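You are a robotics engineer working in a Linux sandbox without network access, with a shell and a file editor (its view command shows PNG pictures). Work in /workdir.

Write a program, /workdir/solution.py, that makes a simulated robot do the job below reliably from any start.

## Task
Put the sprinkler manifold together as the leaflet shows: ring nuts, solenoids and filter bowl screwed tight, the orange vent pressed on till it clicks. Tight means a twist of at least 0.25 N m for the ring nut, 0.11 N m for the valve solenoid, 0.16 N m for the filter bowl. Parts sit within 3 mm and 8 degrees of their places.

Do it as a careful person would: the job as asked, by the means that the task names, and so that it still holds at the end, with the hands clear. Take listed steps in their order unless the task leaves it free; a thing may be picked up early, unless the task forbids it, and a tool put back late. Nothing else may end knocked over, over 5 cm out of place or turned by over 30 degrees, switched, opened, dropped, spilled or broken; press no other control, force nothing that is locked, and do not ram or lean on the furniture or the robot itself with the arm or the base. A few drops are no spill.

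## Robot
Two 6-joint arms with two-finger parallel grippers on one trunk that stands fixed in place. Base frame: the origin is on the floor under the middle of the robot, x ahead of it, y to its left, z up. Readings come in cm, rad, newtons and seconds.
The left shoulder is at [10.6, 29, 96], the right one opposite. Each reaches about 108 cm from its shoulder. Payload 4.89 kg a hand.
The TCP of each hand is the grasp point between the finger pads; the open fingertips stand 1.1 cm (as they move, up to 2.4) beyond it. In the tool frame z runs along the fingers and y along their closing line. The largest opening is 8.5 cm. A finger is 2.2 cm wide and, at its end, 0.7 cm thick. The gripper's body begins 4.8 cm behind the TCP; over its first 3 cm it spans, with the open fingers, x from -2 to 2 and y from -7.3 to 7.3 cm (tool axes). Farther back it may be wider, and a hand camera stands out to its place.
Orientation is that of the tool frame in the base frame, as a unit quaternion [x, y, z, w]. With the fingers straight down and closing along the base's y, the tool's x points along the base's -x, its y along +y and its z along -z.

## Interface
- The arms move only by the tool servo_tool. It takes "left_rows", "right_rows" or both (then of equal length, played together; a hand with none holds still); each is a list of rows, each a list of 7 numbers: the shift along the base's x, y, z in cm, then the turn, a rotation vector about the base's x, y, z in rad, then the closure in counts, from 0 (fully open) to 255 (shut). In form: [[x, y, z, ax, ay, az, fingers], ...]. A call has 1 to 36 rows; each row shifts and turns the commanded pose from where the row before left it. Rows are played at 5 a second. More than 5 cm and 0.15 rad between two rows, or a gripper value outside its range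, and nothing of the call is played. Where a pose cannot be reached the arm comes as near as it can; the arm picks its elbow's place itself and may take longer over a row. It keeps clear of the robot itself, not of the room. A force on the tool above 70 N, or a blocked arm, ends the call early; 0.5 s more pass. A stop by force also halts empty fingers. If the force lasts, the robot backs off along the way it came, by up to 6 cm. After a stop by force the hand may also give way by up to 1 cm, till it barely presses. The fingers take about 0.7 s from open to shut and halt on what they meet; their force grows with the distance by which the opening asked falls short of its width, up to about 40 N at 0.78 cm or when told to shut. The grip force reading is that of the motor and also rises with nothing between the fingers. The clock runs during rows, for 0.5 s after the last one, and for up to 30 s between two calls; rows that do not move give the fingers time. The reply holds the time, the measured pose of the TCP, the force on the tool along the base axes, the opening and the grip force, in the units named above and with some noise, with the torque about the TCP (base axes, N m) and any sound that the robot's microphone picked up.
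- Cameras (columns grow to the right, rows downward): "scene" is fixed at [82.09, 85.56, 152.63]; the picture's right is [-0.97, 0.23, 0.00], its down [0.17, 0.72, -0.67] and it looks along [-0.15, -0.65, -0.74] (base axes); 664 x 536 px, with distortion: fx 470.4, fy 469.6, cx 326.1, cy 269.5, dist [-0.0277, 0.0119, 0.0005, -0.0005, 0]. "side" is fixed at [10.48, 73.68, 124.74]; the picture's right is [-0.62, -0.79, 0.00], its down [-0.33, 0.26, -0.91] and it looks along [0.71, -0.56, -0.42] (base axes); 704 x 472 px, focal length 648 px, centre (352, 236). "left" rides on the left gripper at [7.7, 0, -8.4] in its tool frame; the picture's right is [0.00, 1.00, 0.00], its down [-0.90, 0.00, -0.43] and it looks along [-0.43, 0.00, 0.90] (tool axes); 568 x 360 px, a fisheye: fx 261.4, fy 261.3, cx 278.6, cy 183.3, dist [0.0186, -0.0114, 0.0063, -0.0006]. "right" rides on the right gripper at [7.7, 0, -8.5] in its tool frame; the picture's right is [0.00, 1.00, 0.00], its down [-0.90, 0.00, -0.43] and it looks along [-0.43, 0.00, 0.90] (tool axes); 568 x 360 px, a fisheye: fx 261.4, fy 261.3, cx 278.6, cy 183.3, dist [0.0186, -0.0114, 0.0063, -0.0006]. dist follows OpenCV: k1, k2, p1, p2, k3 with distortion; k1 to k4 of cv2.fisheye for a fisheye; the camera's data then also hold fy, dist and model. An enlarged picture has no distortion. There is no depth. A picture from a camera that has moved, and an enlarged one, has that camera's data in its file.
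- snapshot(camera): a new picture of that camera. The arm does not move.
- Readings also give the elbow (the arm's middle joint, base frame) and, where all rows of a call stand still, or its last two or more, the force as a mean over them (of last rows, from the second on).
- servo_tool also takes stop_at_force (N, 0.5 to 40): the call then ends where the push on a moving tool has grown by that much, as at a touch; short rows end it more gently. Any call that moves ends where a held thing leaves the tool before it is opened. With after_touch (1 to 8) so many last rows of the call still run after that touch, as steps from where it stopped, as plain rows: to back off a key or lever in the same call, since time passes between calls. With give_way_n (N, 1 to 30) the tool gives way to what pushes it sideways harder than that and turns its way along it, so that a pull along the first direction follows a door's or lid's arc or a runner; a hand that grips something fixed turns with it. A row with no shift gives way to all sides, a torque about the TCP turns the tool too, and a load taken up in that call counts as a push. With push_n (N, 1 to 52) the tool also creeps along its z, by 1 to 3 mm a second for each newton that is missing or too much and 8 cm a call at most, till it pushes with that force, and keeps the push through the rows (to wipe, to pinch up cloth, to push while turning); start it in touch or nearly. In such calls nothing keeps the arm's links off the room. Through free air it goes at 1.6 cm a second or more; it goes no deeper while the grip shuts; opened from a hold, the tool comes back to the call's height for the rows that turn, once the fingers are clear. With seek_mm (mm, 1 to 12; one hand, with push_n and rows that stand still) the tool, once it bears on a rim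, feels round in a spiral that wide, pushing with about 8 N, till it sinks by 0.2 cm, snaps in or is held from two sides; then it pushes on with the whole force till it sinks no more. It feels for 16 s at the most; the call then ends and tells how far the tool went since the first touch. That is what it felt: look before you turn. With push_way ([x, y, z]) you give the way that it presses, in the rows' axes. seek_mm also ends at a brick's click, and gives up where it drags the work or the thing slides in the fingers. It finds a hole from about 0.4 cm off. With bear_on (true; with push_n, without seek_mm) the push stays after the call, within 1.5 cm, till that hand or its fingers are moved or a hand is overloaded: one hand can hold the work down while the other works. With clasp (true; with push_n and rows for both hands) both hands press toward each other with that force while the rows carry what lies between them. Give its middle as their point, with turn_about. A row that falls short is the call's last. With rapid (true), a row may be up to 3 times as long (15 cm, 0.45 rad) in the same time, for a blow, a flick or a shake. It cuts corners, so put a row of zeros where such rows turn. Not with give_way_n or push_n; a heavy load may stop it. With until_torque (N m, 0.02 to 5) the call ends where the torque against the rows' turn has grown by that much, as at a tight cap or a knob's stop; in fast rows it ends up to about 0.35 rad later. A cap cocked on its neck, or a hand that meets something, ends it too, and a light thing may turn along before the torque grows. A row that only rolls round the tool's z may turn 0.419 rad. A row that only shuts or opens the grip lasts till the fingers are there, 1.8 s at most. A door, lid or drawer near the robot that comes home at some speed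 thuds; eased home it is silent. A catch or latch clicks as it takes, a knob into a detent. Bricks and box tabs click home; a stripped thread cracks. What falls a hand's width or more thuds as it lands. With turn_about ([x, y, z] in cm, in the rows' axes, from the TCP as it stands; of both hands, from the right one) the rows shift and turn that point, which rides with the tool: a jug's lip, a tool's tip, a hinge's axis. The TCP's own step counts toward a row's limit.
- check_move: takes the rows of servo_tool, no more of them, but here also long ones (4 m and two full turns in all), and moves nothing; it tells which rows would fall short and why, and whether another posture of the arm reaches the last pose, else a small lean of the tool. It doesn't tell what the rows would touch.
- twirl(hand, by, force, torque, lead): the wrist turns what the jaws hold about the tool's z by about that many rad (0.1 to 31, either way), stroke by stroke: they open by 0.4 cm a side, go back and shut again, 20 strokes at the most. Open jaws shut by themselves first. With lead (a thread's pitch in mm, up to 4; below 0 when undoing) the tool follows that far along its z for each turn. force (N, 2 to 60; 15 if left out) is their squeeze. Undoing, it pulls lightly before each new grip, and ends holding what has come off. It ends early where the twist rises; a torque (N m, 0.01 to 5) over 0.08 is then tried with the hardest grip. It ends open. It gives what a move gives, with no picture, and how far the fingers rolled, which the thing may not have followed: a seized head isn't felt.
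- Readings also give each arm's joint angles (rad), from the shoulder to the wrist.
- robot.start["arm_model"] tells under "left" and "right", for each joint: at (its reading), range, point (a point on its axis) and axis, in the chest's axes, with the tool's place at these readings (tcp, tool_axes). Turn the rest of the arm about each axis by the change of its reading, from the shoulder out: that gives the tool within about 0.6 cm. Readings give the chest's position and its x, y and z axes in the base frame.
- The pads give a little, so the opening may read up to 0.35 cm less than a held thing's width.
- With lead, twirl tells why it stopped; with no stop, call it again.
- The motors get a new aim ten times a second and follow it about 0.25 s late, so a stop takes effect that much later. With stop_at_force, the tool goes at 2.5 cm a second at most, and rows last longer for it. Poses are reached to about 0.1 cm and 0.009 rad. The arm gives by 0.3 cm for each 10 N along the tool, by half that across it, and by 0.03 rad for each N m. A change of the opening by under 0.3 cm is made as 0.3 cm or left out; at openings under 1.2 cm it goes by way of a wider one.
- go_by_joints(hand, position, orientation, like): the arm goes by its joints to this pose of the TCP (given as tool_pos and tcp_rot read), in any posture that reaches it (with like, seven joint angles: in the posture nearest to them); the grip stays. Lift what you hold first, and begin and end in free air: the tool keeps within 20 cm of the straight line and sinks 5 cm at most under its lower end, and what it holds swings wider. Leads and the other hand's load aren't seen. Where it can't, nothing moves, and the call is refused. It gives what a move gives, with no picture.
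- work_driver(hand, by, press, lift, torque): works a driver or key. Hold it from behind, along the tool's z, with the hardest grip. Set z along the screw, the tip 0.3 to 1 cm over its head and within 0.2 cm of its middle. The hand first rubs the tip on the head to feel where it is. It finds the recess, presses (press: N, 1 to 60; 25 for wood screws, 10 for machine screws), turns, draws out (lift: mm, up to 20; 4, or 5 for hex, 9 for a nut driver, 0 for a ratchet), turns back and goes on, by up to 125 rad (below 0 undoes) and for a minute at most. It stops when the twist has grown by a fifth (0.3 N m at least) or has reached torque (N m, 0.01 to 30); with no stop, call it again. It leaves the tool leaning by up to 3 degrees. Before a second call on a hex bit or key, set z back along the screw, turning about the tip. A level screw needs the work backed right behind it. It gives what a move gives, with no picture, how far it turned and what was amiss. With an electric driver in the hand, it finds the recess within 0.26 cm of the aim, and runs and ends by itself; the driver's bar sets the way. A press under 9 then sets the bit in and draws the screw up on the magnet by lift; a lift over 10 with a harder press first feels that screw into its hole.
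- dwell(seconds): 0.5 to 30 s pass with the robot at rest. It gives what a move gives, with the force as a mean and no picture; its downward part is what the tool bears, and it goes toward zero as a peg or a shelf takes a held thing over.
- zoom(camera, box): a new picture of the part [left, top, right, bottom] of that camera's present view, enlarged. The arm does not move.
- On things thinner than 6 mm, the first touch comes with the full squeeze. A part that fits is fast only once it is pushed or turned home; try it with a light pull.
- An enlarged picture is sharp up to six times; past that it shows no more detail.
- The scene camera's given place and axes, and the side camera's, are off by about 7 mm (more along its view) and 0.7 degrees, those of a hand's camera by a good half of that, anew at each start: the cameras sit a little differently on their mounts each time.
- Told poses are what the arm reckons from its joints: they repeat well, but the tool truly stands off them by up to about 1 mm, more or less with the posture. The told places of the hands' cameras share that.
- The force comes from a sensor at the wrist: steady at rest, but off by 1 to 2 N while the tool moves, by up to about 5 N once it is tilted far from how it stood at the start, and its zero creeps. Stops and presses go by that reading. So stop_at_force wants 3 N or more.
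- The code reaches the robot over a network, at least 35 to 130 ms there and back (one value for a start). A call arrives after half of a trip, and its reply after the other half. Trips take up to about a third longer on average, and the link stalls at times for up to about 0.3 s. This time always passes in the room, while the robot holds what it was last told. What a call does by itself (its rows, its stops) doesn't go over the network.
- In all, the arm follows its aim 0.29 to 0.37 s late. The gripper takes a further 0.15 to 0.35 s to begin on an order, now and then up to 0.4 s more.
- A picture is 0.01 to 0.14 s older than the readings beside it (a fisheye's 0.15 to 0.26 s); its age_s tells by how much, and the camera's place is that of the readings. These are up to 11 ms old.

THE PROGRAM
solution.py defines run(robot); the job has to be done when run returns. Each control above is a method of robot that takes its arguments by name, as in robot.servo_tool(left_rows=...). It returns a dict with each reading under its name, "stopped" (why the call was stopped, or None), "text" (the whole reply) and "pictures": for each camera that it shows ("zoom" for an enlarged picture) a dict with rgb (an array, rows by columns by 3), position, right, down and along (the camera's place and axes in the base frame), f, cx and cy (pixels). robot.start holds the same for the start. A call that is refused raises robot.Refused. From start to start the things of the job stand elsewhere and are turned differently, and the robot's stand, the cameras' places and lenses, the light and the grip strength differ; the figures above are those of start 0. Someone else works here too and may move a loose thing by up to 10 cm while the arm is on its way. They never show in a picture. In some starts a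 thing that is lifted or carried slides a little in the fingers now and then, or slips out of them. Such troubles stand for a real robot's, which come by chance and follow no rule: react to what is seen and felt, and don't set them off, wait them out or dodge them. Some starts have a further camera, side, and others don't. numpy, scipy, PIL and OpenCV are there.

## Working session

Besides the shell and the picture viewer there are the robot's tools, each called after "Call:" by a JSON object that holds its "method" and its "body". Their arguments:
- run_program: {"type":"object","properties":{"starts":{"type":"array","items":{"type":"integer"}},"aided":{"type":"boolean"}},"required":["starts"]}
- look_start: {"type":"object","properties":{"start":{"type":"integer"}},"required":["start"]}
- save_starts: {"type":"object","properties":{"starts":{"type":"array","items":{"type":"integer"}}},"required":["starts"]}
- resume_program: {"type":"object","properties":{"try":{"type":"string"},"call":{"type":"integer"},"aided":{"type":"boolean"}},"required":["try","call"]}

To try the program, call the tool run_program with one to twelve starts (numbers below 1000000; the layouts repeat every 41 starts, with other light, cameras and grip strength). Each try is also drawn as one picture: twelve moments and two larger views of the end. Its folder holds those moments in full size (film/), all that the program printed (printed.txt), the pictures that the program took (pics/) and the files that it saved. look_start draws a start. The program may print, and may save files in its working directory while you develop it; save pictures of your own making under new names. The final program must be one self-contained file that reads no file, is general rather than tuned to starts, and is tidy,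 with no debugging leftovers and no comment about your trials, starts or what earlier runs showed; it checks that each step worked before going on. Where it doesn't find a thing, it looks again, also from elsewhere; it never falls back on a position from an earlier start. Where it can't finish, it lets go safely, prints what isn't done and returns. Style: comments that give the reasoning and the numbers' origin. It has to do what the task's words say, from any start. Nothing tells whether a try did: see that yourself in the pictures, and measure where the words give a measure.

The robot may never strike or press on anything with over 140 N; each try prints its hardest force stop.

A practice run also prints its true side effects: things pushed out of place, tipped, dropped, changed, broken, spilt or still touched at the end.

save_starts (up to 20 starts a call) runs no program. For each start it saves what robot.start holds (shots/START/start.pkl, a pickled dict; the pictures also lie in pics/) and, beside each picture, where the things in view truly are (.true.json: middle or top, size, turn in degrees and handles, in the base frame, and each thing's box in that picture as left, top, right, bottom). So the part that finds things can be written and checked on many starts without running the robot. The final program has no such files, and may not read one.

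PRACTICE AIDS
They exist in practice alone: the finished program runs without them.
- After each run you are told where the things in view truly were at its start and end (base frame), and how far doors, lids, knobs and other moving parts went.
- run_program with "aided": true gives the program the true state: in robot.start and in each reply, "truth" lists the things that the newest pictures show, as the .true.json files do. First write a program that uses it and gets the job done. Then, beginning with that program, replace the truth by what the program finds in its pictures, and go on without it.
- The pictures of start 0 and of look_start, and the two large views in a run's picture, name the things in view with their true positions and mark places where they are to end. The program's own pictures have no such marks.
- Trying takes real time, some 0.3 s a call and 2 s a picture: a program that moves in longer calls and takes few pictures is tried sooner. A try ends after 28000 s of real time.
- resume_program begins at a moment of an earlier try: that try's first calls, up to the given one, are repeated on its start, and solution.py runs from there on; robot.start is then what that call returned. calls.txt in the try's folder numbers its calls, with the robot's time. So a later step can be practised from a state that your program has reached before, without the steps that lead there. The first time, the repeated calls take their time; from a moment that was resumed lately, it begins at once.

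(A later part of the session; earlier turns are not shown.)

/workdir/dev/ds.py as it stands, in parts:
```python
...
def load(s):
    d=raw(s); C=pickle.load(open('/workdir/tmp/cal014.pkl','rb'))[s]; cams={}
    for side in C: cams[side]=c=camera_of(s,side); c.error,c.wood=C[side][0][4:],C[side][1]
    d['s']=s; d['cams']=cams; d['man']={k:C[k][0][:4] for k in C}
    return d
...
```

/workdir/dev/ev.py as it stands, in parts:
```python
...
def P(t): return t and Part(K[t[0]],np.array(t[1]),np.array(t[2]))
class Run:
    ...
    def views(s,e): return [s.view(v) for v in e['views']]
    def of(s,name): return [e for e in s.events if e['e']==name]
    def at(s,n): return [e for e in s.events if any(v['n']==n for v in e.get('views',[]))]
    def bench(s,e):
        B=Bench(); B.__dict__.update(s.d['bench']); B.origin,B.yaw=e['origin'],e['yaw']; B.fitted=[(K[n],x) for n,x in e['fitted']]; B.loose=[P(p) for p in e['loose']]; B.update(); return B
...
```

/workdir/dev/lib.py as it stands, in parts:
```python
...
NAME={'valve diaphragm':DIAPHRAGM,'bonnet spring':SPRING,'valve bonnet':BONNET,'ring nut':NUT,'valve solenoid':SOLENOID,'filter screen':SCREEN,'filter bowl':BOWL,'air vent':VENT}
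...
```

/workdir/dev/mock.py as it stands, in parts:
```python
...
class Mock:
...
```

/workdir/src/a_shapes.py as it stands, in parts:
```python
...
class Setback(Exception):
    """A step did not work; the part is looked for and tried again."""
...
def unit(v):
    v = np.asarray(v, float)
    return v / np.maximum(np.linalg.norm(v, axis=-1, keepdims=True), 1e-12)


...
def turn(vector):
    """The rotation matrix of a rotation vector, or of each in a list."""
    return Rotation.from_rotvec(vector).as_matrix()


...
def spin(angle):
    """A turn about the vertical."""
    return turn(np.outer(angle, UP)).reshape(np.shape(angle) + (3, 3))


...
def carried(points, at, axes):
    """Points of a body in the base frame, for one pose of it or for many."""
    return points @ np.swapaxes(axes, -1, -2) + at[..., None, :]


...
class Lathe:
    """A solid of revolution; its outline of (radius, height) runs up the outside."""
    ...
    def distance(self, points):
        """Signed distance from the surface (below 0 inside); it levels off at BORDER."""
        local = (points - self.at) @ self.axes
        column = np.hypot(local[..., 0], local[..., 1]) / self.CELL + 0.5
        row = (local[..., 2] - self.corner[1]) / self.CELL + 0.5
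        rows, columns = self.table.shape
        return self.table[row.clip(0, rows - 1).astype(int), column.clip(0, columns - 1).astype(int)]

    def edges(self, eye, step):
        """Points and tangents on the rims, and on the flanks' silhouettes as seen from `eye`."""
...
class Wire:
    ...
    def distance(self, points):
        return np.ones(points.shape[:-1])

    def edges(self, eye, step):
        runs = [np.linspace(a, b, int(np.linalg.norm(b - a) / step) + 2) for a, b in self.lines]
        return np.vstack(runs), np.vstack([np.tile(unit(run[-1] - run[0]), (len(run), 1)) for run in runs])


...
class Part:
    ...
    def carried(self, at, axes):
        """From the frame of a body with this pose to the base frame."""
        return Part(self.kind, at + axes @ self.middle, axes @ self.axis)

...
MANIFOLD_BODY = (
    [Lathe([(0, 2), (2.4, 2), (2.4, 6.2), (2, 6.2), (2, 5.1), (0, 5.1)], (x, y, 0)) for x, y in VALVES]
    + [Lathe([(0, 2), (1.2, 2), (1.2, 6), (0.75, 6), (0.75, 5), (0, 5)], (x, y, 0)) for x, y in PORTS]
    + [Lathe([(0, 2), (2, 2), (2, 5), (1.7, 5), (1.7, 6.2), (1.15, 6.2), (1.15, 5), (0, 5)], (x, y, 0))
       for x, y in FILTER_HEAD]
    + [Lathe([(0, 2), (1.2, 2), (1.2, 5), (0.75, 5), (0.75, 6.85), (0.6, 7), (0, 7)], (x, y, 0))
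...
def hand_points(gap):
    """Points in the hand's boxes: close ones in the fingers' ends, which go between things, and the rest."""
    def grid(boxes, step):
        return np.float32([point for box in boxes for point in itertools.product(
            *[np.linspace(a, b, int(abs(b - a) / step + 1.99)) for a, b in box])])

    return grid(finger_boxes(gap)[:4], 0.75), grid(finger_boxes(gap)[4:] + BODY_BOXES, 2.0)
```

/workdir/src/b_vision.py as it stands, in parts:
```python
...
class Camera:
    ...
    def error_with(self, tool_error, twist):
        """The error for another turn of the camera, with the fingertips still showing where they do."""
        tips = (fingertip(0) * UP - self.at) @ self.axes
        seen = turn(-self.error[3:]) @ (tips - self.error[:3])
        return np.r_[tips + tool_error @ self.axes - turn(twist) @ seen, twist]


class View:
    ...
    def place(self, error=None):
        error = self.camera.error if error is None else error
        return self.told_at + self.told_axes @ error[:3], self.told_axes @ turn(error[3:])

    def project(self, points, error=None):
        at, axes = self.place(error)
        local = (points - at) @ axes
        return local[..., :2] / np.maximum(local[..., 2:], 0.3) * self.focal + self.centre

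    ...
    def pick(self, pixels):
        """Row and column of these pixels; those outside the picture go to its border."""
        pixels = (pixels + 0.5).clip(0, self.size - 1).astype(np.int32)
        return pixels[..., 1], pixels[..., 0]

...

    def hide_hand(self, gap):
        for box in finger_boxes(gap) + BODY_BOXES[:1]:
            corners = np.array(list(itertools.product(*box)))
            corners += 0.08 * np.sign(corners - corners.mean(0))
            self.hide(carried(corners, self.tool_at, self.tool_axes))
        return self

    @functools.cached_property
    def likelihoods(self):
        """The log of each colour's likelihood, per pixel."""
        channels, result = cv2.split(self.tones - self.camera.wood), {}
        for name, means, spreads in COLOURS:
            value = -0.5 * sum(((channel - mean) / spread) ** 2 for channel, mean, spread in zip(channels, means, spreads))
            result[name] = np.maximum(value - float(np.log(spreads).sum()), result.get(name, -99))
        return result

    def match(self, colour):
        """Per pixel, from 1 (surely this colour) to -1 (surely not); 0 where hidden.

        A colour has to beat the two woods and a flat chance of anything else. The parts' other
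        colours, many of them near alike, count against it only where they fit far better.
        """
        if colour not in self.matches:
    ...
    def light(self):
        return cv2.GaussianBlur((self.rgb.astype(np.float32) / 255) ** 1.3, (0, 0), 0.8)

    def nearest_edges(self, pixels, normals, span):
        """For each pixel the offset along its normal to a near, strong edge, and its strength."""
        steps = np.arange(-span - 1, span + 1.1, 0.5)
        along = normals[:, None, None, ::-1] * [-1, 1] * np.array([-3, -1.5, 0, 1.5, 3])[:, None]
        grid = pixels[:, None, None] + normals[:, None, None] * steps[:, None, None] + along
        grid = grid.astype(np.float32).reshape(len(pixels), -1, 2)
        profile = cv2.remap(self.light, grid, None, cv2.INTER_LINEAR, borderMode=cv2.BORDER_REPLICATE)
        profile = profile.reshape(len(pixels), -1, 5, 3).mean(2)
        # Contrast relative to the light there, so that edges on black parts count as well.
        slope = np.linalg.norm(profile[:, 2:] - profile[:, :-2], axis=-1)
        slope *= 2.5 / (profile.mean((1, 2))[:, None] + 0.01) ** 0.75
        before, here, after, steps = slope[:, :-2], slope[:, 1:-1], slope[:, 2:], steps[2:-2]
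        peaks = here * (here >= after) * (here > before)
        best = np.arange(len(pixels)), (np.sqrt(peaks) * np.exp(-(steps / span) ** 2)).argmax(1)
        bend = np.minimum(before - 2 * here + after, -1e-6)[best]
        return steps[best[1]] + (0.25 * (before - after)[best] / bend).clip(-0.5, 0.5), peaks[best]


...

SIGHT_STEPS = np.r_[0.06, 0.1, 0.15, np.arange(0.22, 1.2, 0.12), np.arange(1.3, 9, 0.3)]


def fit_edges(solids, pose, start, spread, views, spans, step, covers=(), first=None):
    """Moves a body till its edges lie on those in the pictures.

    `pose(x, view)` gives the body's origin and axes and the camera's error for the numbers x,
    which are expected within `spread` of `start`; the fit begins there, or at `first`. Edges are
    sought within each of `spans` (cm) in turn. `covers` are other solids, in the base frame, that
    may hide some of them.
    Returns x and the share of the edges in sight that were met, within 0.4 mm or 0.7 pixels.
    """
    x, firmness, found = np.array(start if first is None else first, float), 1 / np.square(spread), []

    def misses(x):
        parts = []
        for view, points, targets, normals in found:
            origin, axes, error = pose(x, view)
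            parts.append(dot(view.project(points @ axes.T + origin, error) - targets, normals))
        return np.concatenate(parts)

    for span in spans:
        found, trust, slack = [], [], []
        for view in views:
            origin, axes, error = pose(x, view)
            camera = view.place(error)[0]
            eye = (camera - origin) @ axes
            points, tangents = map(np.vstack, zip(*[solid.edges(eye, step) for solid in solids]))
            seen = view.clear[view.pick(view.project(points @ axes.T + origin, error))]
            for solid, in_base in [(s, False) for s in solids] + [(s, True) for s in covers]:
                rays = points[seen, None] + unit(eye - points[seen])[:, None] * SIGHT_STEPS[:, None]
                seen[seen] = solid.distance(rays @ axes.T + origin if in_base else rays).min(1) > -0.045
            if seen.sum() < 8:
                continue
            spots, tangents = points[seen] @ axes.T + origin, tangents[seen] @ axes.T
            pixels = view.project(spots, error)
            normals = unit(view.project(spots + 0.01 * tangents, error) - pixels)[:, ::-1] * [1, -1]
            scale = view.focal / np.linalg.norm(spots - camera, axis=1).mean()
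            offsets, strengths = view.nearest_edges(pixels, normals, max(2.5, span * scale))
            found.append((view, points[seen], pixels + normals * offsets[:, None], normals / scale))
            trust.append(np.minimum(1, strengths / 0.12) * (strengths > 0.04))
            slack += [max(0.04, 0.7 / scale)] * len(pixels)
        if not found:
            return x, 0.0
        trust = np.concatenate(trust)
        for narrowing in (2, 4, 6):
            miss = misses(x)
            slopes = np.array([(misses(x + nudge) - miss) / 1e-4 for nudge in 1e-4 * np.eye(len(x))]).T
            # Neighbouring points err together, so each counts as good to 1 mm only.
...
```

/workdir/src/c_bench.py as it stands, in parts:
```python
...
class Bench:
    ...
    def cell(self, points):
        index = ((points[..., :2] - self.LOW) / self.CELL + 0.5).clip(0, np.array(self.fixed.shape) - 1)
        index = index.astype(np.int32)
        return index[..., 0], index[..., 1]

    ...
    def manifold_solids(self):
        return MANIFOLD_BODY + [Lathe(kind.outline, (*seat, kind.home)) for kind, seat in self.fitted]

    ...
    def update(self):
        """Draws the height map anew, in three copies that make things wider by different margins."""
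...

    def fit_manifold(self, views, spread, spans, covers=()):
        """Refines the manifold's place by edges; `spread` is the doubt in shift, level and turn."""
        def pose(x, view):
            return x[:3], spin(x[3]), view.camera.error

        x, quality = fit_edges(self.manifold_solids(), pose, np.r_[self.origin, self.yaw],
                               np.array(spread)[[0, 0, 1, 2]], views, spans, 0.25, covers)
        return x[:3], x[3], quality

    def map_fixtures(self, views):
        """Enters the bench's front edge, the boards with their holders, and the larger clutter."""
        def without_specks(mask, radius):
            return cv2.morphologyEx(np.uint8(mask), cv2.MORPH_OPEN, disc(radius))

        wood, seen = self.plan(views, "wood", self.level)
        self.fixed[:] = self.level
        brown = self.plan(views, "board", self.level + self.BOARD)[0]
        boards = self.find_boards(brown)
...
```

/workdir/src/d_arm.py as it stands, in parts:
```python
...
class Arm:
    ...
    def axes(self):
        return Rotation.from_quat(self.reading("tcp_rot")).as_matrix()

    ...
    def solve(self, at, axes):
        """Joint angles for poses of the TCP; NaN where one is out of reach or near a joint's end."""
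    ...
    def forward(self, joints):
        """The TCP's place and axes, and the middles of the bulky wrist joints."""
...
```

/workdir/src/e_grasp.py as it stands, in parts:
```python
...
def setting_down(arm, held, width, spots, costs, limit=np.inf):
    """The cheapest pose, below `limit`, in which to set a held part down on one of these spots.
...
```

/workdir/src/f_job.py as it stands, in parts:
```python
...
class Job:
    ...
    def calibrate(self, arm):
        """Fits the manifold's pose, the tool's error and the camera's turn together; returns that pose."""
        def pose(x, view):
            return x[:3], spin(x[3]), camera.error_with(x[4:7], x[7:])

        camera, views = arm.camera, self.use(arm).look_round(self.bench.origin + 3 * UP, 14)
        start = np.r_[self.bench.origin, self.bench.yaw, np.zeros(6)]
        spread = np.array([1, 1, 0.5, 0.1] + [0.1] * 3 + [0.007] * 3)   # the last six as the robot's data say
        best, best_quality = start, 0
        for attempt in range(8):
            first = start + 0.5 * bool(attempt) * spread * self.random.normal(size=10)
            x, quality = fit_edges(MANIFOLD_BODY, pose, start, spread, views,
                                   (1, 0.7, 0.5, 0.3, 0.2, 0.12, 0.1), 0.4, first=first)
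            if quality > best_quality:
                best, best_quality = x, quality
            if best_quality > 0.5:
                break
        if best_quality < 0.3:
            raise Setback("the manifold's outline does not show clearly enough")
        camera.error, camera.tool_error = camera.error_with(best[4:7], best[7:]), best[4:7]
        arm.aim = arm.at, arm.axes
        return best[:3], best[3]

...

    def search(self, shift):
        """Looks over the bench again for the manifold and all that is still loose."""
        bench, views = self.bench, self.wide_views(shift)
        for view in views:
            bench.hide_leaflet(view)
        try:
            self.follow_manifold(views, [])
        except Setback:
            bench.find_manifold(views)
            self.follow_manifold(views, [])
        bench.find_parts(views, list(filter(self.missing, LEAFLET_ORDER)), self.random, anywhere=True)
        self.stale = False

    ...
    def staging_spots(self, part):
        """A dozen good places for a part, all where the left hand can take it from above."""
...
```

```bash
cd /workdir && python3 - <<'EOF'
p='src/b_vision.py'; s=open(p).read()
s=s.replace('''    def nearest_edges(self, pixels, normals, span):''','''    @functools.cached_property
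    def grain(self):
        """The edge at each pixel as a complex number: twice its normal's angle, and a strength up to 1."""
        slopes = cv2.Sobel(self.light, -1, 1, 0) + 1j * cv2.Sobel(self.light, -1, 0, 1)
        squares = (slopes ** 2).sum(-1) / (self.light.mean(-1) + 0.01) ** 1.5
        return squares / np.maximum(np.abs(squares), 0.4 ** 2)

    def nearest_edges(self, pixels, normals, span):''')
a=s.index("SIGHT_STEPS = "); b=s.index("def fit_edges(")
s=s[:a]+'''SIGHT_STEPS = np.r_[0.06, 0.1, 0.15, np.arange(0.22, 1.2, 0.12), np.arange(1.3, 9, 0.3)]


def edges_in_sight(solids, origin, axes, view, error, step, covers):
    """Points on a body's edges that a picture shows, their pixels, normals there, and pixels per cm.

    `covers` are other solids, in the base frame, that may hide some of them.
    """
    eye = (view.place(error)[0] - origin) @ axes
    points, tangents = map(np.vstack, zip(*[solid.edges(eye, step) for solid in solids]))
    pixels = view.project(carried(points, origin, axes), error)
    seen = view.clear[view.pick(pixels)]
    for solid, in_base in [(solid, False) for solid in solids] + [(solid, True) for solid in covers]:
        rays = points[seen, None] + unit(eye - points[seen])[:, None] * SIGHT_STEPS[:, None]
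        seen[seen] = solid.distance(rays @ axes.T + origin if in_base else rays).min(1) > -0.045
    along = unit(view.project(carried(points + 0.01 * tangents, origin, axes), error) - pixels)
    return points[seen], pixels[seen], along[seen, ::-1] * [1, -1], view.focal / np.linalg.norm(eye - points.mean(0))


def edge_support(solids, origins, axes, views, step, covers=()):
    """For many poses near the first one, how well the pictures' edges run along the body's."""
    support = np.zeros(len(origins))
    for view in views:
        points, _, normals, scale = edges_in_sight(solids, origins[0], axes[0], view, None, step, covers)
        grain = np.dstack([view.grain.real, view.grain.imag]) * view.clear[..., None]
        grain = cv2.GaussianBlur(grain, (0, 0), 0.08 * scale) @ [1, 1j]
        for some in np.array_split(np.arange(len(origins)), len(origins) // 500 + 1):
            pixels = view.pick(view.project(carried(points, origins[some], axes[some])))
            support[some] += (grain[pixels] @ (normals @ [1, -1j]) ** 2).real
    return support


'''+s[b:]
a=s.index("            camera = view.place(error)[0]\n"); b=s.index("            trust.append(")
s=s[:a]+'''            points, pixels, normals, scale = edges_in_sight(solids, origin, axes, view, error, step, covers)
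            if len(points) < 8:
                continue
            offsets, strengths = view.nearest_edges(pixels, normals, max(2.5, span * scale))
            found.append((view, points, pixels + normals * offsets[:, None], normals / scale))
'''+s[b:]
s=s.replace('''    sought within each of `spans` (cm) in turn. `covers` are other solids, in the base frame, that
    may hide some of them.''','''    sought within each of `spans` (cm) in turn.''')
open(p,'w').write(s)

p='src/c_bench.py'; s=open(p).read()
a=s.index("    def fit_manifold("); b=s.index("    def map_fixtures(")
s=s[:a]+'''    def trim_manifold(self, views, covers=()):
        """The place and turn, within 1.6 cm and 6 degrees of the known ones, at which its edges fit best."""
        shifts = np.arange(-8, 9) * 0.2
        steps = np.array([(0, 0, 0, 0), *itertools.product(shifts, shifts, [0], np.radians(np.arange(-6, 7)))])
        poses = np.r_[self.origin, self.yaw] + steps
        return poses[edge_support(self.manifold_solids(), poses[:, :3], spin(poses[:, 3]), views, 0.5, covers).argmax()]

    def fit_manifold(self, views, covers=()):
        """Measures the manifold's pose anew; returns it, and the share of its edges that were met."""
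        def pose(x, view):
            return x[:3], spin(x[3]), view.camera.error

        x, quality = fit_edges(self.manifold_solids(), pose, np.r_[self.origin, self.yaw], (0.5, 0.5, 0.05, 0.05),
                               views, (0.3, 0.2, 0.12, 0.08), 0.25, covers, self.trim_manifold(views, covers))
        return x[:3], x[3], quality

'''+s[b:]
open(p,'w').write(s)

p='src/f_job.py'; s=open(p).read()
a=s.index("        start = np.r_[self.bench.origin, self.bench.yaw, np.zeros(6)]"); b=s.index("    def search(self")
s=s[:a]+'''        start = np.r_[self.bench.trim_manifold(views), np.zeros(6)]
        spread = np.array([1, 1, 0.5, 0.1] + [0.1] * 3 + [0.007] * 3)   # the last six as the robot's data say
        best, best_quality = start, 0
        for attempt in range(10):
            first = start + 0.2 * bool(attempt) * spread * self.random.normal(size=10)
            x, quality = fit_edges(MANIFOLD_BODY, pose, start, spread, views,
                                   (0.7, 0.5, 0.4, 0.3, 0.2, 0.12, 0.1), 0.4, first=first)
            if quality > best_quality:
                best, best_quality = x, quality
            if best_quality > 0.5:
                break
        if best_quality < 0.3:
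            raise Setback("the manifold's outline does not show clearly enough")
        camera.error, camera.tool_error = camera.error_with(best[4:7], best[7:]), best[4:7]
        arm.aim = arm.at, arm.axes
        return best[:3], best[3]

    def follow_manifold(self, views, covers=()):
        """The manifold stands loose, so its place is renewed from each picture that shows it."""
        origin, yaw, quality = self.bench.fit_manifold(views, covers)
        if quality < 0.33:
            self.stale = True
            raise Setback("the manifold is not where it was")
        self.bench.origin, self.bench.yaw = origin, yaw
        self.bench.update()

'''+s[b:]
s=s.replace("self.follow_manifold(views, [])","self.follow_manifold(views)")
open(p,'w').write(s)
EOF
cd dev; OMP_NUM_THREADS=1 python3 t_cal2.py | cut -c1-130
cat > t_man2.py <<'EOF'
from ev import *
def one(s):
    R=Run(15,s); rnd=np.random.default_rng(s); out=[]
    for e in R.of('man')[::2]:
        vs=R.views(e); B=R.bench(e); cov=[Lathe(*c) for c in e['covers']]; o,y=e['r'][:2]; B.origin,B.yaw=o.copy(),y; t=time.time()
        r0=B.fit_manifold(vs,cov); t=time.time()-t
        B.origin=o+np.r_[rnd.uniform(-1.4,1.4,2),0]; B.yaw=y+np.radians(rnd.uniform(-5,5)); r1=B.fit_manifold(vs,cov)
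        a=rnd.uniform(0,7); B.origin=o+rnd.uniform(2.5,10)*np.r_[np.cos(a),np.sin(a),0]; B.yaw=y+np.radians(rnd.uniform(-10,10)); r2=B.fit_manifold(vs,cov)
        out.append((s,e['views'][0]['n'],len(vs),e['r'][2],r0[2],np.linalg.norm(r0[0]-o),r1[2],np.linalg.norm(r1[0]-o),np.degrees(r1[1]-y),r2[2],t))
    return out
if __name__=='__main__':
    A=np.array(sum(Pool(2).map(one,(0,1,8,4)),[]))
    for n in set(A[:,2]): print(n,(A[:,2]==n).sum(),'\n',np.percentile(A[A[:,2]==n,3:],[0,10,50,90,100],axis=0))
    print(A[(A[:,7]>.15)|(A[:,5]>.1)])
EOF
time OMP_NUM_THREADS=1 python3 t_man2.py
```

```text
0 l 0.61 [-0.02 -0.22 -0.11] d [-0.06 -0.16  0.04] de [ 0.02 -0.   -0.   -0.01 -0.08  0.03] 0.008 2.8 [ 0.06 -0.07  0.  ]
0 r 0.55 [-0.21 -0.03 -0.06] d [ 0.06 -0.11 -0.05] de [ 0.01  0.01  0.    0.04 -0.03 -0.03] 0.008 4.0 [ 0.06 -0.07  0.  ]
1 l 0.6 [-0.06 -0.05 -0.05] d [ 0.07 -0.07 -0.01] de [ 0.01  0.02  0.    0.06 -0.05  0.  ] 0.001 2.5 [0.17 0.41 0.  ]
1 r 0.49 [-0.09  0.23  0.11] d [-0.02  0.14 -0.05] de [-0.08 -0.05  0.03 -0.15  0.25 -0.22] 0.001 11.8 [0.17 0.41 0.  ]
3 l 0.56 [-0.04 -0.27 -0.13] d [-0.05 -0.1   0.07] de [ 0.   -0.01 -0.   -0.03 -0.01 -0.02] 0.003 2.8 [ 1.02 -1.28  0.  ]
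3 r 0.58 [-0.1  -0.14  0.  ] d [ 0.04 -0.09 -0.06] de [ 0.02 -0.    0.    0.01 -0.09  0.02] 0.0 2.6 [ 1.02 -1.28  0.  ]
4 l 0.58 [-0.05  0.18 -0.1 ] d [0.05 0.18 0.01] de [-0.02  0.01 -0.    0.03  0.07 -0.02] 0.005 2.5 [-0.33 -0.09  0.  ]
4 r 0.59 [0.08 0.19 0.07] d [-0.1   0.14 -0.06] de [-0.34 -0.28 -0.2  -1.01  0.64  0.46] 0.001 3.6 [-0.33 -0.09  0.  ]
7 l 0.57 [ 0.21  0.1  -0.12] d [-0.2   0.05  0.05] de [-0.01 -0.02 -0.   -0.08  0.07 -0.05] 0.003 2.5 [0.   0.15 0.  ]
7 r 0.57 [ 0.2  -0.06  0.09] d [-0.11 -0.1   0.04] de [ 0.03 -0.03  0.   -0.05 -0.11  0.01] 0.003 2.7 [0.   0.15 0.  ]
8 l 0.6 [ 0.02 -0.06 -0.07] d [-0.06 -0.09 -0.01] de [ 0.   -0.02 -0.01 -0.07 -0.   -0.02] 0.003 2.3 [-0.87 -0.67  0.  ]
8 r 0.55 [-0.12 -0.04  0.01] d [ 0.01 -0.04  0.  ] de [ 0.   -0.    0.   -0.   -0.01 -0.  ] 0.007 2.2 [-0.87 -0.67  0.  ]
11 l 0.6 [-0.04 -0.09 -0.06] d [-0.01 -0.14 -0.04] de [ 0.01 -0.01 -0.   -0.04 -0.05 -0.03] 0.003 2.5 [0.02 0.68 0.  ]
11 r 0.54 [-0.15  0.    0.05] d [ 0.07  0.04 -0.1 ] de [ 0.02 -0.02  0.02 -0.01 -0.07  0.01] 0.004 2.3 [0.02 0.68 0.  ]
15 l 0.56 [ 0.15  0.04 -0.06] d [-0.15  0.01  0.01] de [-0.01 -0.02 -0.   -0.07  0.06 -0.03] 0.005 2.4 [-0.72 -0.47  0.  ]
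15 r 0.6 [ 0.09 -0.15 -0.02] d [-0.11 -0.1  -0.08] de [ 0.04 -0.01  0.04  0.04 -0.04 -0.47] 0.004 2.5 [-0.72 -0.47  0.  ]
18 l 0.62 [-0.08 -0.07 -0.06] d [ 0.07 -0.03  0.  ] de [ 0.02  0.01 -0.    0.02 -0.06 -0.01] 0.009 3.6 [-0.22 -0.57  0.  ]
18 r 0.59 [0.01 0.03 0.14] d [ 0.    0.09 -0.01] de [-0.    0.01  0.    0.03  0.    0.02] 0.001 2.4 [-0.22 -0.57  0.  ]
22 l 0.57 [-0.   -0.12  0.04] d [-0.09 -0.1   0.03] de [ 0.02 -0.04 -0.01 -0.16 -0.11  0.04] 0.01 4.6 [-0.7 -0.6  0. ]
22 r 0.56 [-0.12 -0.07  0.03] d [-0.02 -0.06 -0.09] de [ 0.04 -0.02  0.01 -0.04 -0.16  0.06] 0.006 2.6 [-0.7 -0.6  0. ]
24 l 0.58 [-0.23  0.06 -0.07] d [ 0.11 -0.   -0.  ] de [ 0.01  0.01  0.    0.06 -0.03  0.02] 0.003 2.7 [0.68 0.17 0.  ]
24 r 0.58 [-0.06  0.11 -0.05] d [-0.03  0.13 -0.04] de [-0.03 -0.03  0.01 -0.03  0.11 -0.03] 0.002 2.4 [0.68 0.17 0.  ]
26 l 0.63 [ 0.04 -0.03 -0.  ] d [-0.14  0.03 -0.02] de [ 0.   -0.03 -0.   -0.12 -0.    0.01] 0.003 2.4 [-0.96 -1.51  0.  ]
26 r 0.56 [ 0.02 -0.11  0.11] d [-0.13 -0.02 -0.1 ] de [ 0.01 -0.07  0.03 -0.09 -0.06 -0.  ] 0.008 2.2 [-0.96 -1.51  0.  ]
2.0 21 
 [[ 0.51  0.53  0.    0.52  0.   -0.22  0.13  0.23]
 [ 0.56  0.57  0.    0.57  0.   -0.05  0.14  0.26]
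 [ 0.66  0.66  0.    0.66  0.01 -0.    0.21  0.36]
 [ 0.76  0.76  0.01  0.76  0.02  0.04  0.27  0.57]
 [ 0.78  0.78  0.05  0.79  0.06  0.07  0.28  0.67]]
3.0 34 
 [[ 0.34  0.57  0.    0.59  0.   -3.19  0.09  0.42]
 [ 0.48  0.63  0.    0.63  0.   -0.05  0.15  0.5 ]
 [ 0.69  0.69  0.01  0.68  0.01  0.01  0.21  0.77]
 [ 0.75  0.76  0.07  0.76  0.07  0.03  0.33  1.12]
 [ 0.83  0.79  0.27  0.79  0.27  0.16  0.4   1.34]]
7.0 1 
 [[0.51 0.52 0.03 0.52 0.02 0.04 0.2  1.66]
 [0.51 0.52 0.03 0.52 0.02 0.04 0.2  1.66]
 [0.51 0.52 0.03 0.52 0.02 0.04 0.2  1.66]
 [0.51 0.52 0.03 0.52 0.02 0.04 0.2  1.66]
 [0.51 0.52 0.03 0.52 0.02 0.04 0.2  1.66]]
[[  0.   125.     3.     0.34   0.68   0.27   0.67   0.27   0.04   0.16   0.71]
 [  1.   112.     3.     0.36   0.69   0.14   0.67   0.13  -3.19   0.24   0.92]
 [  1.   122.     3.     0.42   0.64   0.12   0.64   0.12  -2.45   0.18   1.1 ]]
real	1m7.924s
user	1m46.801s
sys	0m0.578s
```

```bash
cd /workdir; grep -v "  man q" runs/015_start0/log.txt | awk '$1>=150 && $1<=640' | grep -v "^[a-z]" | sed 's/the force on the tool changed by as much as was asked; the c/FORCE/; s/array//g' | cut -c1-175 | head -120
```

```text
   154 c72 examine diaphragm left OK [88.84 26.78 74.98] tilt 2 e0.87 c0.88 err (([ 0.04, -0.22, -0.02]), 0)  pic25
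   154 c72 pick left SEAT hand tilt 2 held [0.   0.   2.09] lean 0 w1.0
   165 c77   pre e0.89 c0.92 d [-0.    0.    0.01] err (([ 0.04, -0.22, -0.02]), 0) gap 0.84 pic28
   167 c79   load e0.44 c0.40 d [-0.11 -0.06  0.01] turned 0.1 err (([ 0.16, -0.21, -0.13]), 1) pic29
   167 c79 !!!!! SETBACK the part cannot be put on as it is held
   167 c79 set_down
   172 c83   load e0.53 c0.16 d [ 0.04 -0.02  0.03] turned 0.1 err (([ 0.19, -0.12, -0.18]), 2) pic30
   176 c85   ~ servo {'stop_at_force': 4} FORCE [] [88.92 23.06 77.01] F [-0.1  0.   0.8] Mz 0.01 gap 0.81
   176 c85   lowered [89.01 22.98 74.89] low -0.02 rest 5.1 tilt 0
   188 c94 examine diaphragm left OK [88.84 22.9  74.97] tilt 2 e0.86 c0.83 err (([ 0.04, -0.2 , -0.03]), 0)  pic31
   188 c94 pick left SEAT hand tilt 2 held [0.   0.   2.09] lean 0 w1.0
   200 c99   pre e0.82 c0.95 d [0.01 0.01 0.02] err (([ 0.04, -0.2 , -0.03]), 0) gap 0.84 pic34
   203 c101   load e0.38 c0.09 d [-0.13 -0.02 -0.19] turned 6.9 err (([-0.02, -0.14,  0.08]), 1) pic35
   203 c101 !!!!! SETBACK the part cannot be put on as it is held
   203 c101 set_down
   208 c104   load KEPT c-0.30 d [0. 0. 0.] turned 0.0 err (([-0.09, -0.12,  0.1 ]), 7) pic36
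   211 c106   ~ servo {'stop_at_force': 4} FORCE [] [89.13 21.01 77.12] F [ 0.2 -0.1  1.6] Mz 0.02 gap 0.84
   211 c106   lowered [89.04 20.97 75.22] low 0.32 rest 5.1 tilt 0
   223 c115 examine diaphragm left OK [89.01 20.83 74.97] tilt 1 e0.84 c0.78 err (([ 0.01, -0.27, -0.03]), 0)  pic37
   223 c115 pick left SEAT hand tilt 1 held [0.   0.   2.09] lean 0 w1.0
   235 c120   pre e0.84 c0.91 d [-0.03  0.02 -0.01] err (([ 0.01, -0.27, -0.03]), 0) gap 0.84 pic40
   238 c122   load e0.57 c0.30 d [0.03 0.   0.06] turned 27.5 err (([-0.02, -0.17, -0.22]), 0) pic41
   238 c122 !!!!! SETBACK the part cannot be put on as it is held
   238 c122 set_down
   247 c126   load e0.54 c0.54 d [0.12 0.   0.13] turned 2.2 err (([-0.06, -0.21, -0.29]), 28) pic42
   250 c128   ~ servo {'stop_at_force': 4} FORCE [] [89.27 16.07 77.42] F [ 0.6 -0.1  2.1] Mz 0.02 gap 0.84
   250 c128   lowered [89.01 14.99 75.43] low 0.54 rest 5.1 tilt 0
   256 c132   load e0.53 c0.59 d [0.1  0.01 0.01] turned 4.0 err (([-0.11, -0.26, -0.19]), 26) pic43
   257 c134   load e0.55 c0.58 d [-0.01  0.    0.  ] turned 0.9 err (([-0.19, -0.33, -0.2 ]), 30) pic44
   260 c136   ~ servo {'stop_at_force': 4} FORCE [] [89.68 25.18 77.42] F [0.3 0.1 2.1] Mz 0.05 gap 0.84
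   260 c136   lowered [89.01 24.   75.56] low 0.66 rest 5.1 tilt 0
   265 c140   load e0.66 c0.08 d [ 0.03 -0.02  0.03] turned 2.1 err (([-0.14, -0.34, -0.25]), 31) pic45
   268 c142   ~ servo {'stop_at_force': 4} FORCE [] [87.66 41.31 78.6 ] F [0.4 0.6 2.7] Mz 0.06 gap 0.84
   268 c142   lowered [86.96 40.01 76.79] low 1.89 rest 5.1 tilt 0
   274 c146   load e0.61 c0.02 d [-0.04  0.01 -0.02] turned 0.6 err (([-0.21, -0.1 , -0.18]), 33) pic46
   277 c148   ~ servo {'stop_at_force': 4} FORCE [] [76.42 50.43 78.62] F [-0.1  0.6  1.8] Mz 0.11 gap 0.84
   277 c148   lowered [75.03 50.03 76.83] low 1.93 rest 5.1 tilt 0
   277 c148 !!!!! SETBACK no place to set the part down
   277 c148 set_down
   285 c152   load e0.63 c0.58 d [-0.12  0.    0.24] turned 2.4 err (([-0.09, -0.38, -0.48]), 33) pic47
   287 c154   load e0.59 c0.58 d [ 0.   -0.02  0.  ] turned 1.3 err (([-0.09, -0.31, -0.52]), 31) pic48
   290 c156   ~ servo {'stop_at_force': 4} FORCE [] [88.32 32.32 77.43] F [0.3 0.  2.3] Mz 0.02 gap 0.84
   290 c156   lowered [88.03 31.02 75.27] low 0.38 rest 5.1 tilt 0
   304 c165 examine diaphragm left OK [87.89 30.47 75.05] tilt 1 e0.87 c0.92 err (([-0.01, -0.23,  0.05]), 0)  pic49
   304 c165 pick left SEAT hand tilt 1 held [0.   0.   2.09] lean 0 w1.0
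   315 c170   pre e0.83 c0.89 d [ 0.   -0.01  0.  ] err (([-0.01, -0.23,  0.05]), 0) gap 0.84 pic52
   318 c172   load e0.42 c-0.03 d [-0.01  0.   -0.01] turned 1.8 err (([-0.05, -0.05, -0.05]), 0) pic53
   325 c176   load e0.67 c0.18 d [-0.14 -0.    0.08] turned 0.6 err (([-0.06, -0.17,  0.  ]), 2) pic54
   331 c179   ~ servo {'stop_at_force': 4} FORCE [] [73.69 17.84 82.34] F [-0.1 -0.1  0.8] Mz 0.0 gap 0.81
   331 c179   lowered [73.67 17.78 80.18] low 5.29 rest 5.1 tilt 0
   345 c188 examine diaphragm left OK [73.72 17.73 80.15] tilt 1 e0.90 c0.81 err (([ 0.02, -0.17,  0.05]), 0) seat [0.02 0.02 0.17] pic56
   345 c188 ===== diaphragm
   354 c194 examine diaphragm left OK [79.9  38.73 76.24] tilt 1 e0.84 c0.97 err (([ 0.  , -0.17,  0.04]), 0)  pic59
   354 c194 pick left SEAT hand tilt 1 held [0.   0.   2.09] lean 0 w1.0
   364 c199   pre e0.85 c0.95 d [-0.   -0.01 -0.  ] err (([ 0.  , -0.17,  0.04]), 0) gap 0.84 pic62
   367 c201   load e0.48 c0.19 d [-0.    0.02  0.11] turned 2.0 err (([ 0.08, -0.03, -0.07]), 1) pic63
   373 c205   load e0.61 c0.27 d [-0.06  0.02  0.05] turned 0.4 err (([ 0.1 , -0.08, -0.12]), 2) pic64
   379 c208   ~ servo {'stop_at_force': 4} FORCE [] [73.53  8.77 82.25] F [ 0.1 -0.1  1.3] Mz 0.01 gap 0.84
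   379 c208   lowered [73.58  8.71 80.  ] low 5.11 rest 5.1 tilt 0
   391 c217 examine diaphragm left OK [73.5   8.66 80.1 ] tilt 1 e0.79 c0.76 err (([ 0.  , -0.14, -0.  ]), 0) seat [-0.05 -0.06  0.12] pic66
   391 c217 ===== spring
   401 c223 examine spring left OK [97.02 46.34 75.01] tilt 1 e0.82 c0.41 err (([ 0.02, -0.16, -0.09]), 0)  pic69
   401 c223 pick left SEAT hand tilt 1 held [0.   0.   2.44] lean 0 w1.6
   412 c228   pre e0.73 c0.58 d [ 0.03 -0.02  0.01] err (([ 0.02, -0.16, -0.09]), 0) gap 1.59 pic72
   414 c230   load e0.81 c0.49 d [-0.2  -0.11  0.13] turned 175.9 err (([ 0.19, -0.17, -0.27]), 0) pic73
   414 c230 !!!!! SETBACK the part cannot be put on as it is held
   414 c230 set_down
   426 c234   ~ servo {'stop_at_force': 4} FORCE [] [83.64 42.92 77.62] F [-2.   1.4 -0.6] Mz -0.27 gap 1.59
   426 c234   lowered [82.98 44.94 76.15] low 0.98 rest 5.45 tilt 124
   440 c243 examine spring left OK [83.61 44.31 75.85] tilt 87 e0.66 c0.32 err (([ 0.11, -0.19, -0.15]), 90)  pic74
   440 c243 pick left stage hand tilt 42 held [-0.2   0.    2.29] lean -45 w1.6
   456 c249   pre e0.57 c0.26 d [-0.01 -0.05  0.01] err (([ 0.11, -0.19, -0.15]), 90) gap 1.59 pic77
   458 c251   load e0.95 c0.30 d [ 0.04 -0.    0.04] turned 2.3 err (([ 0.05, -0.24, -0.14]), 89) pic78
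   458 c251 set_down
   468 c255   load e0.44 c0.35 d [-0.61  0.01 -1.07] turned 17.7 err (([-0.26, -0.06,  1.  ]), 178) pic79
   468 c255 !!!!! SETBACK the part has turned in the fingers
   468 c255 set_down
   479 c259   ~ servo {'stop_at_force': 4} FORCE [] [75.75 41.77 78.64] F [ 0.2 -0.3  1.1] Mz 0.0 gap 1.59
   479 c259   lowered [75.01 41.97 77.38] low 2.29 rest 5.45 tilt 65
   486 c263   ~ servo {'stop_at_force': 4} FORCE [] [82.78 44.83 78.61] F [ 0.2 -0.5  1.3] Mz 0.02 gap 1.59
   486 c263   lowered [82.03 45.02 77.34] low 2.26 rest 5.45 tilt 65
   493 c267   ~ servo {'stop_at_force': 4} FORCE [] [90.62 50.65 78.62] F [-0.2 -0.4  1.5] Mz 0.0 gap 1.59
   493 c267   lowered [89.96 51.03 77.35] low 2.28 rest 5.45 tilt 65
   500 c271   ~ servo {'stop_at_force': 4} FORCE [] [88.69 29.58 77.43] F [ 0.3 -0.1  1.7] Mz 0.01 gap 1.59
   500 c271   lowered [88.02 29.96 76.16] low 1.09 rest 5.45 tilt 65
   500 c271 !!!!! SETBACK no place to set the part down
   500 c271 set_down
   507 c275   ~ servo {'stop_at_force': 4} FORCE [] [88.72  7.63 77.42] F [ 0.  -0.5  1.2] Mz 0.0 gap 1.59
   507 c275   lowered [88.05  8.01 76.15] low 1.08 rest 5.45 tilt 65
   514 c279   ~ servo {'stop_at_force': 4} FORCE [] [74.53 -4.53 78.63] F [-0.4 -0.4  1.4] Mz 0.0 gap 1.59
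   514 c279   lowered [73.99 -3.99 77.36] low 2.28 rest 5.45 tilt 65
   516 c280   ~ servo {} the held thing left the tool; the commanded pose is now the  [] [74.51 -4.5  81.54] F [ 0.   0.  -0.6] Mz 0.0 gap 0.0
   516 c280 !!!!! SETBACK the part slipped out of the fingers
   530 c288 examine spring left OK [78.12 59.66 74.72] tilt 89 e0.71 c0.24 err (([ 0.02, -0.14, -0.08]), 90)  pic80
   530 c288 pick left stage hand tilt 14 held [0.48 0.   2.07] lean -75 w1.6
   542 c293   pre e0.68 c0.41 d [0. 0. 0.] err (([ 0.02, -0.14, -0.08]), 90) gap 1.56 pic83
   545 c295   load e0.86 c0.52 d [-0.13 -0.07  0.34] turned 179.3 err (([ 0.04, -0.01, -0.42]), 90) pic84
   545 c295 set_down
   552 c298   ~ servo {'stop_at_force': 10} FORCE [] [79.98 52.83 80.58] F [-0.5  0.3  1.6] Mz 0.04 gap 1.56
   552 c298 !!!!! SETBACK the left arm was stopped: stopped in row 7 (left hand): FORCEommanded pose now lies on the row's line, as far along as the tool got
   552 c298 set_down
   557 c301   ~ servo {'stop_at_force': 10} FORCE [] [78.83 55.33 80.48] F [-0.5  0.4  0.7] Mz 0.06 gap 1.56
   557 c301 !!!!! SETBACK the left arm was stopped: stopped in row 8 (left hand): FORCEommanded pose now lies on the row's line, as far along as the tool got
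   557 c301 set_down
   561 c304   ~ servo {'stop_at_force': 10} FORCE [] [78.88 54.31 80.55] F [-0.7 -0.1  2.1] Mz 0.05 gap 1.56
   561 c304 !!!!! SETBACK the left arm was stopped: stopped in row 5 (left hand): FORCEommanded pose now lies on the row's line, as far along as the tool got
   561 c304 set_down
   570 c308   ~ servo {'stop_at_force': 4} FORCE [] [68.94 62.28 76.6 ] F [-0.6  0.2  1.3] Mz 0.05 gap 1.56
   570 c308   lowered [68.05 61.96 74.35] low -0.34 rest 5.45 tilt 90
   583 c317 examine spring left OK [68.12 61.91 74.64] tilt 88 e0.68 c0.36 err (([ 0.12, -0.19, -0.16]), 90)  pic85
   583 c317 pick left stage hand tilt 13 held [-0.48  0.    2.07] lean 75 w1.6
   594 c322   pre e0.84 c0.49 d [ 0. -0.  0.] err (([ 0.12, -0.19, -0.16]), 90) gap 1.56 pic88
   597 c324   load e0.70 c0.37 d [-0.06 -0.01  0.01] turned 3.2 err (([ 0.14, -0.07, -0.14]), 90) pic89
   597 c324 set_down
   608 c328   load e0.78 c0.48 d [-0.01  0.05 -0.03] turned 2.3 err (([ 0.07, -0.06, -0.1 ]), 175) pic90
   612 c330   ~ servo {'stop_at_force': 4} FORCE [] [66.31 62.07 76.3 ] F [-0.1 -1.4 -0.9] Mz 0.15 gap 1.56
   612 c330   lowered [68.04 62.01 75.07] low 0.08 rest 5.45 tilt 0
   632 c341 examine spring left OK [67.86 61.92 74.99] tilt 1 e0.84 c0.79 err None  pic91
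   632 c341 pick left SEAT hand tilt 1 held [0.   0.   2.44] lean 0 w1.6
```

```bash
cd /workdir; sed -n '296,301p' runs/015_start0/calls.txt | cut -c1-300; ls runs/015_start0 runs/015_start0/film; cat dev/t_grasp.py | head -30
```

```text
296 546.3 s servo_tool
297 549.8 s servo_tool
298 551.9 s servo_tool
299 553.0 s servo_tool
300 554.6 s servo_tool
301 557.0 s servo_tool
runs/015_start0:
calls.txt
film
film.png
log.pkl
log.txt
pics
printed.txt
solution.py

runs/015_start0/film:
00_0s.png
01_57s.png
02_142s.png
03_198s.png
04_308s.png
05_475s.png
06_740s.png
07_1026s.png
08_1308s.png
09_1597s.png
10_2013s.png
11_2421s.png
from ds import *
from mock import Mock
def scene(s):
    f=f'../tmp/scene{s}.pkl'; d=load(s); B,vs=bench(d)
    if not os.path.exists(f):
        P=[]; rnd=np.random.default_rng(0)
        for t,side,pk in d['parts']:
            k=NAME[t['name']]; v=views(d,side,pk); p=best_pose(search_colours(k,v,np.array(t['centre']),ALL_WAYS,.8,.45,B.unrest,rnd),v,B.unrest)[0]; P.append((k.name,p.middle,p.axis))
        pickle.dump(P,open(f,'wb'))
    K={k.name:k for k in LEAFLET_ORDER}; B.loose=[Part(K[n],m,a) for n,m,a in pickle.load(open(f,'rb'))]; B.update()
    st=pickle.load(open(f'../shots/{s}/start.pkl','rb')); J=Job(Mock(s,st,globals()) if 0 else Mock(st,globals())); J.bench=B
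    for a in J.arms: a.bench=B
    return J
def one(s):
    J=scene(s); B=J.bench; o=[]
    for k in LEAFLET_ORDER:
        for p in [p for p in B.loose if p.kind is k]:
            tag=f"{k.name.split()[-1][:3]}{np.degrees(angle_between(p.axis,UP)):.0f}"
            for n in range(4):
                t0=time.time(); g=J.plan(p,J.arms); dt=time.time()-t0
                if g is None: tag+=f' NONE{p.middle}'; B.loose.remove(p); break
                h=g.held; B.loose.remove(p); B.update()
                if not(g.for_seat and n): tag+=f" {g.arm.side[0]}t{np.degrees(angle_between(g.axes[:,2],-UP)):.0f}f{np.degrees(angle_between(h.axis,-UP)):.0f}"+(f'[{dt:.0f}s]' if dt>8 else '')
                if g.for_seat: break
                c,at,ax=setting_down(g.arm,h,g.width,*J.staging_spots(p)); p=h.carried(at,ax); tag+=f">({p.middle[0]:.0f},{p.middle[1]:.0f})"+('LAY' if p.axis[2]<.99 else ''); B.loose.append(p); B.update()
            B.fitted.append((k,J.missing(k)[0])); B.update(); o.append(tag)
    return f"{s}: "+' | '.join(o)
if __name__=='__main__':
    for r in Pool(2).imap(one,[int(a) for a in sys.argv[1:]] or STARTS): print(r,flush=True)
```

```bash
cd /workdir/dev; cat > t_x.py <<'EOF'
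from ev import *
from mock import Mock
R=Run(15,0); e=R.at(84)[0]; st=pickle.load(open('../shots/0/start.pkl','rb')); J=Job(Mock(st,globals())); B=J.bench=R.bench(e)
for a in J.arms: a.bench=B
arm=J.left; load=P(e['r']); J.setbacks=0
for k in range(3):
  J.setbacks=k
  spots,costs=J.staging_spots(load.carried(e['at'],e['axes'])); c,at,axes=setting_down(arm,load,1.6,spots,costs)
  print(c,at,'z',axes[:,2],'x',axes[:,0]); j=arm.solve(at,axes); print('joints',j,'wrist',arm.forward(j)[2])
  rest=carried(hand_points(2.7)[1],at,axes); h=rest[:,2]-B.heights[B.cell(rest)]; i=h.argmin(); print('closest',h[i],hand_points(2.7)[1][i],rest[i])
print([(p.kind.name,p.middle) for p in B.loose if p.middle[1]>30])
EOF
python3 t_x.py; python3 -c "
from PIL import Image
im=Image.open('/workdir/runs/015_start0/film/05_475s.png'); print(im.size)"
```

```text
3.8668416641810635 [78.88 54.31 78.14] z [-0.24 -0.06 -0.97] x [-0.94 -0.25  0.25]
joints [-0.34  0.93  1.11  1.78  1.59 -0.08] wrist [[ 71.01  65.22 104.05]
 [ 75.52  52.6  104.05]
 [ 84.65  55.85 101.6 ]]
closest 1.8756491571992484 [-2.   -4.55 -2.04] [82.42 50.55 79.62]
4.155015130653032 [78.88 54.31 78.14] z [-0.24 -0.06 -0.97] x [-0.94 -0.25  0.25]
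joints [-0.34  0.93  1.11  1.78  1.59 -0.08] wrist [[ 71.01  65.22 104.05]
 [ 75.52  52.6  104.05]
 [ 84.65  55.85 101.6 ]]
closest 1.8756491571992484 [-2.   -4.55 -2.04] [82.42 50.55 79.62]
4.002649072175467 [78.88 54.31 78.14] z [-0.24 -0.06 -0.97] x [-0.94 -0.25  0.25]
joints [-0.34  0.93  1.11  1.78  1.59 -0.08] wrist [[ 71.01  65.22 104.05]
 [ 75.52  52.6  104.05]
 [ 84.65  55.85 101.6 ]]
closest 1.8756491571992484 [-2.   -4.55 -2.04] [82.42 50.55 79.62]
[('bonnet', array([83.63, 51.61, 76.53])), ('bonnet', array([69.88, 53.41, 76.14])), ('filter screen', array([87.4 , 57.32, 78.12]))]
(640, 400)
```

View /workdir/runs/015_start0/film/05_475s.png

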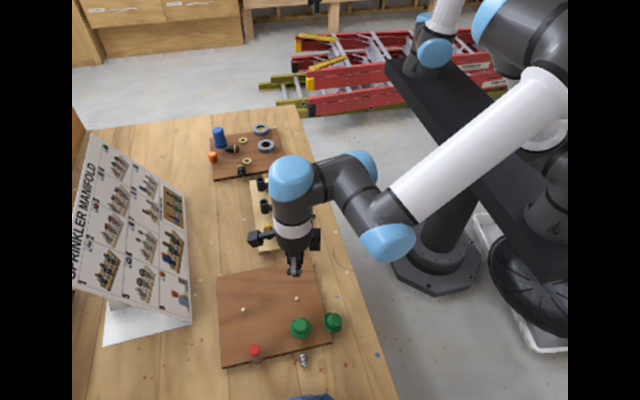

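```bash
cd /workdir/dev; grep -E "parts|examine bonnet|search" ../runs/015_start0/log.txt | cut -c1-220; cat > t_x.py <<'EOF'
from ev import *
for s in (0,1,4,8):
  R=Run(15,s); seen={}
  for e in R.events:
    for t in e['truth']:
        k=t['name']; c=np.array(t['centre'])
        if k in('valve diaphragm',) : continue
        L=seen.setdefault(k,[])
        if not any(np.linalg.norm(c-x)<1 for x,_ in L): L.append((c,e['call']))
  print(s)
  for k,L in seen.items():
    L=[(c,n) for c,n in L if c[2]<79 or k not in NAME]
    if k not in ('bonnet spring',) and len(L)>(len(NAME[k].seats) if k in NAME else 1): print('  ',k,*[f'{c.round().astype(int)}@{n}' for c,n in L])
EOF
python3 t_x.py
```

```text
    83 c44 parts ven(94,-8) bon(84,52) bon(70,53) dia(95,41) dia(80,39) bow(91,-16) spr(97,46) scr(87,57) nut(76,-11) nut(76,-21) spr(78,60) sol(87,-12) sol(85,-1)
   682 c365 search
   709 c381 parts ven(94,-8) bon(77,53) bon(70,53) bow(91,-16) scr(87,57) nut(76,-21) spr(76,-6) nut(76,-11) sol(85,-1) sol(87,-12) spr(73,5) nut(74,23) sol(74,27) nut(74,14) spr(70,9) spr(70,17) sol(80,27)
   792 c416 examine bonnet left OK [77.39 53.1  76.51] tilt 0 e0.95 c0.98 err (array([ 0.09, -0.2 , -0.09]), 0)  pic118
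   850 c440 examine bonnet left OK [73.42 17.74 80.9 ] tilt 0 e0.82 c0.97 err (array([ 0.02, -0.16, -0.  ]), 0) seat [-0.23  0.06  0.11] pic125
   861 c446 examine bonnet left OK [69.86 53.39 76.11] tilt 31 e0.83 c0.96 err (array([-0.04, -0.21, -0.09]), 32)  pic128
   906 c471 examine bonnet left OK [73.32  8.56 80.9 ] tilt 0 e0.91 c0.98 err (array([ 0.02, -0.24, -0.  ]), 0) seat [ 0.04 -0.12  0.09] pic135
0
   valve bonnet [70 54 76]@44 [84 52 77]@44 [77 53 77]@249 [77 53 78]@422 [70 53 78]@453
   ring nut [ 76 -11  76]@44 [ 77 -21  76]@44 [ 76 -21  78]@483 [ 76 -11  78]@535
   valve solenoid [ 87 -12  76]@44 [85  0 76]@44 [85  0 78]@590 [79 -3 78]@594 [ 87 -12  78]@669
   filter bowl [ 91 -16  78]@44 [ 66 -23  78]@798 [ 66 -23  77]@817
   air vent [94 -8 77]@44 [94 -8 79]@997 [79 -3 78]@1001 [79 -3 79]@1019
   parts board [83 46 75]@44 [ 83 -11  75]@44
1
   valve bonnet [77 42 77]@41 [87 57 77]@41 [77 42 78]@264 [87 56 79]@293
   ring nut [78 -2 76]@41 [ 72 -12  76]@41 [ 72 -12  78]@322 [77 -2 78]@388
   valve solenoid [ 81 -18  76]@41 [ 84 -10  76]@41 [ 80 -18  78]@465 [ 67 -23  77]@469 [ 67 -23  78]@489 [ 84 -10  78]@545 [79 -9 78]@568
   air vent [95 -7 77]@41 [94 -7 79]@910 [79 -9 78]@913 [79 -9 79]@931
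   parts board [83 -9 75]@41 [83 46 75]@53
4
   parts board [83 42 75]@41 [ 83 -16  75]@41
8
   valve bonnet [95 60 75]@41 [83 54 77]@41 [83 53 79]@455 [95 60 77]@485
   filter screen [78 64 75]@41 [78 64 77]@824
   ring nut [87  1 76]@41 [ 72 -13  76]@41 [ 72 -13  78]@514 [87  1 78]@564
   valve solenoid [86 -6 76]@41 [ 87 -19  76]@41 [ 87 -19  78]@617 [ 66 -24  77]@621 [ 66 -24  76]@640 [86 -6 78]@713 [79 -9 78]@717
   filter bowl [101 -14  76]@41 [101 -14  78]@887
   air vent [96 -3 76]@41 [96 -2 77]@1018 [79 -9 77]@1038 [79 -9 79]@1039
   parts board [83 46 75]@41 [82 -9 75]@41
```

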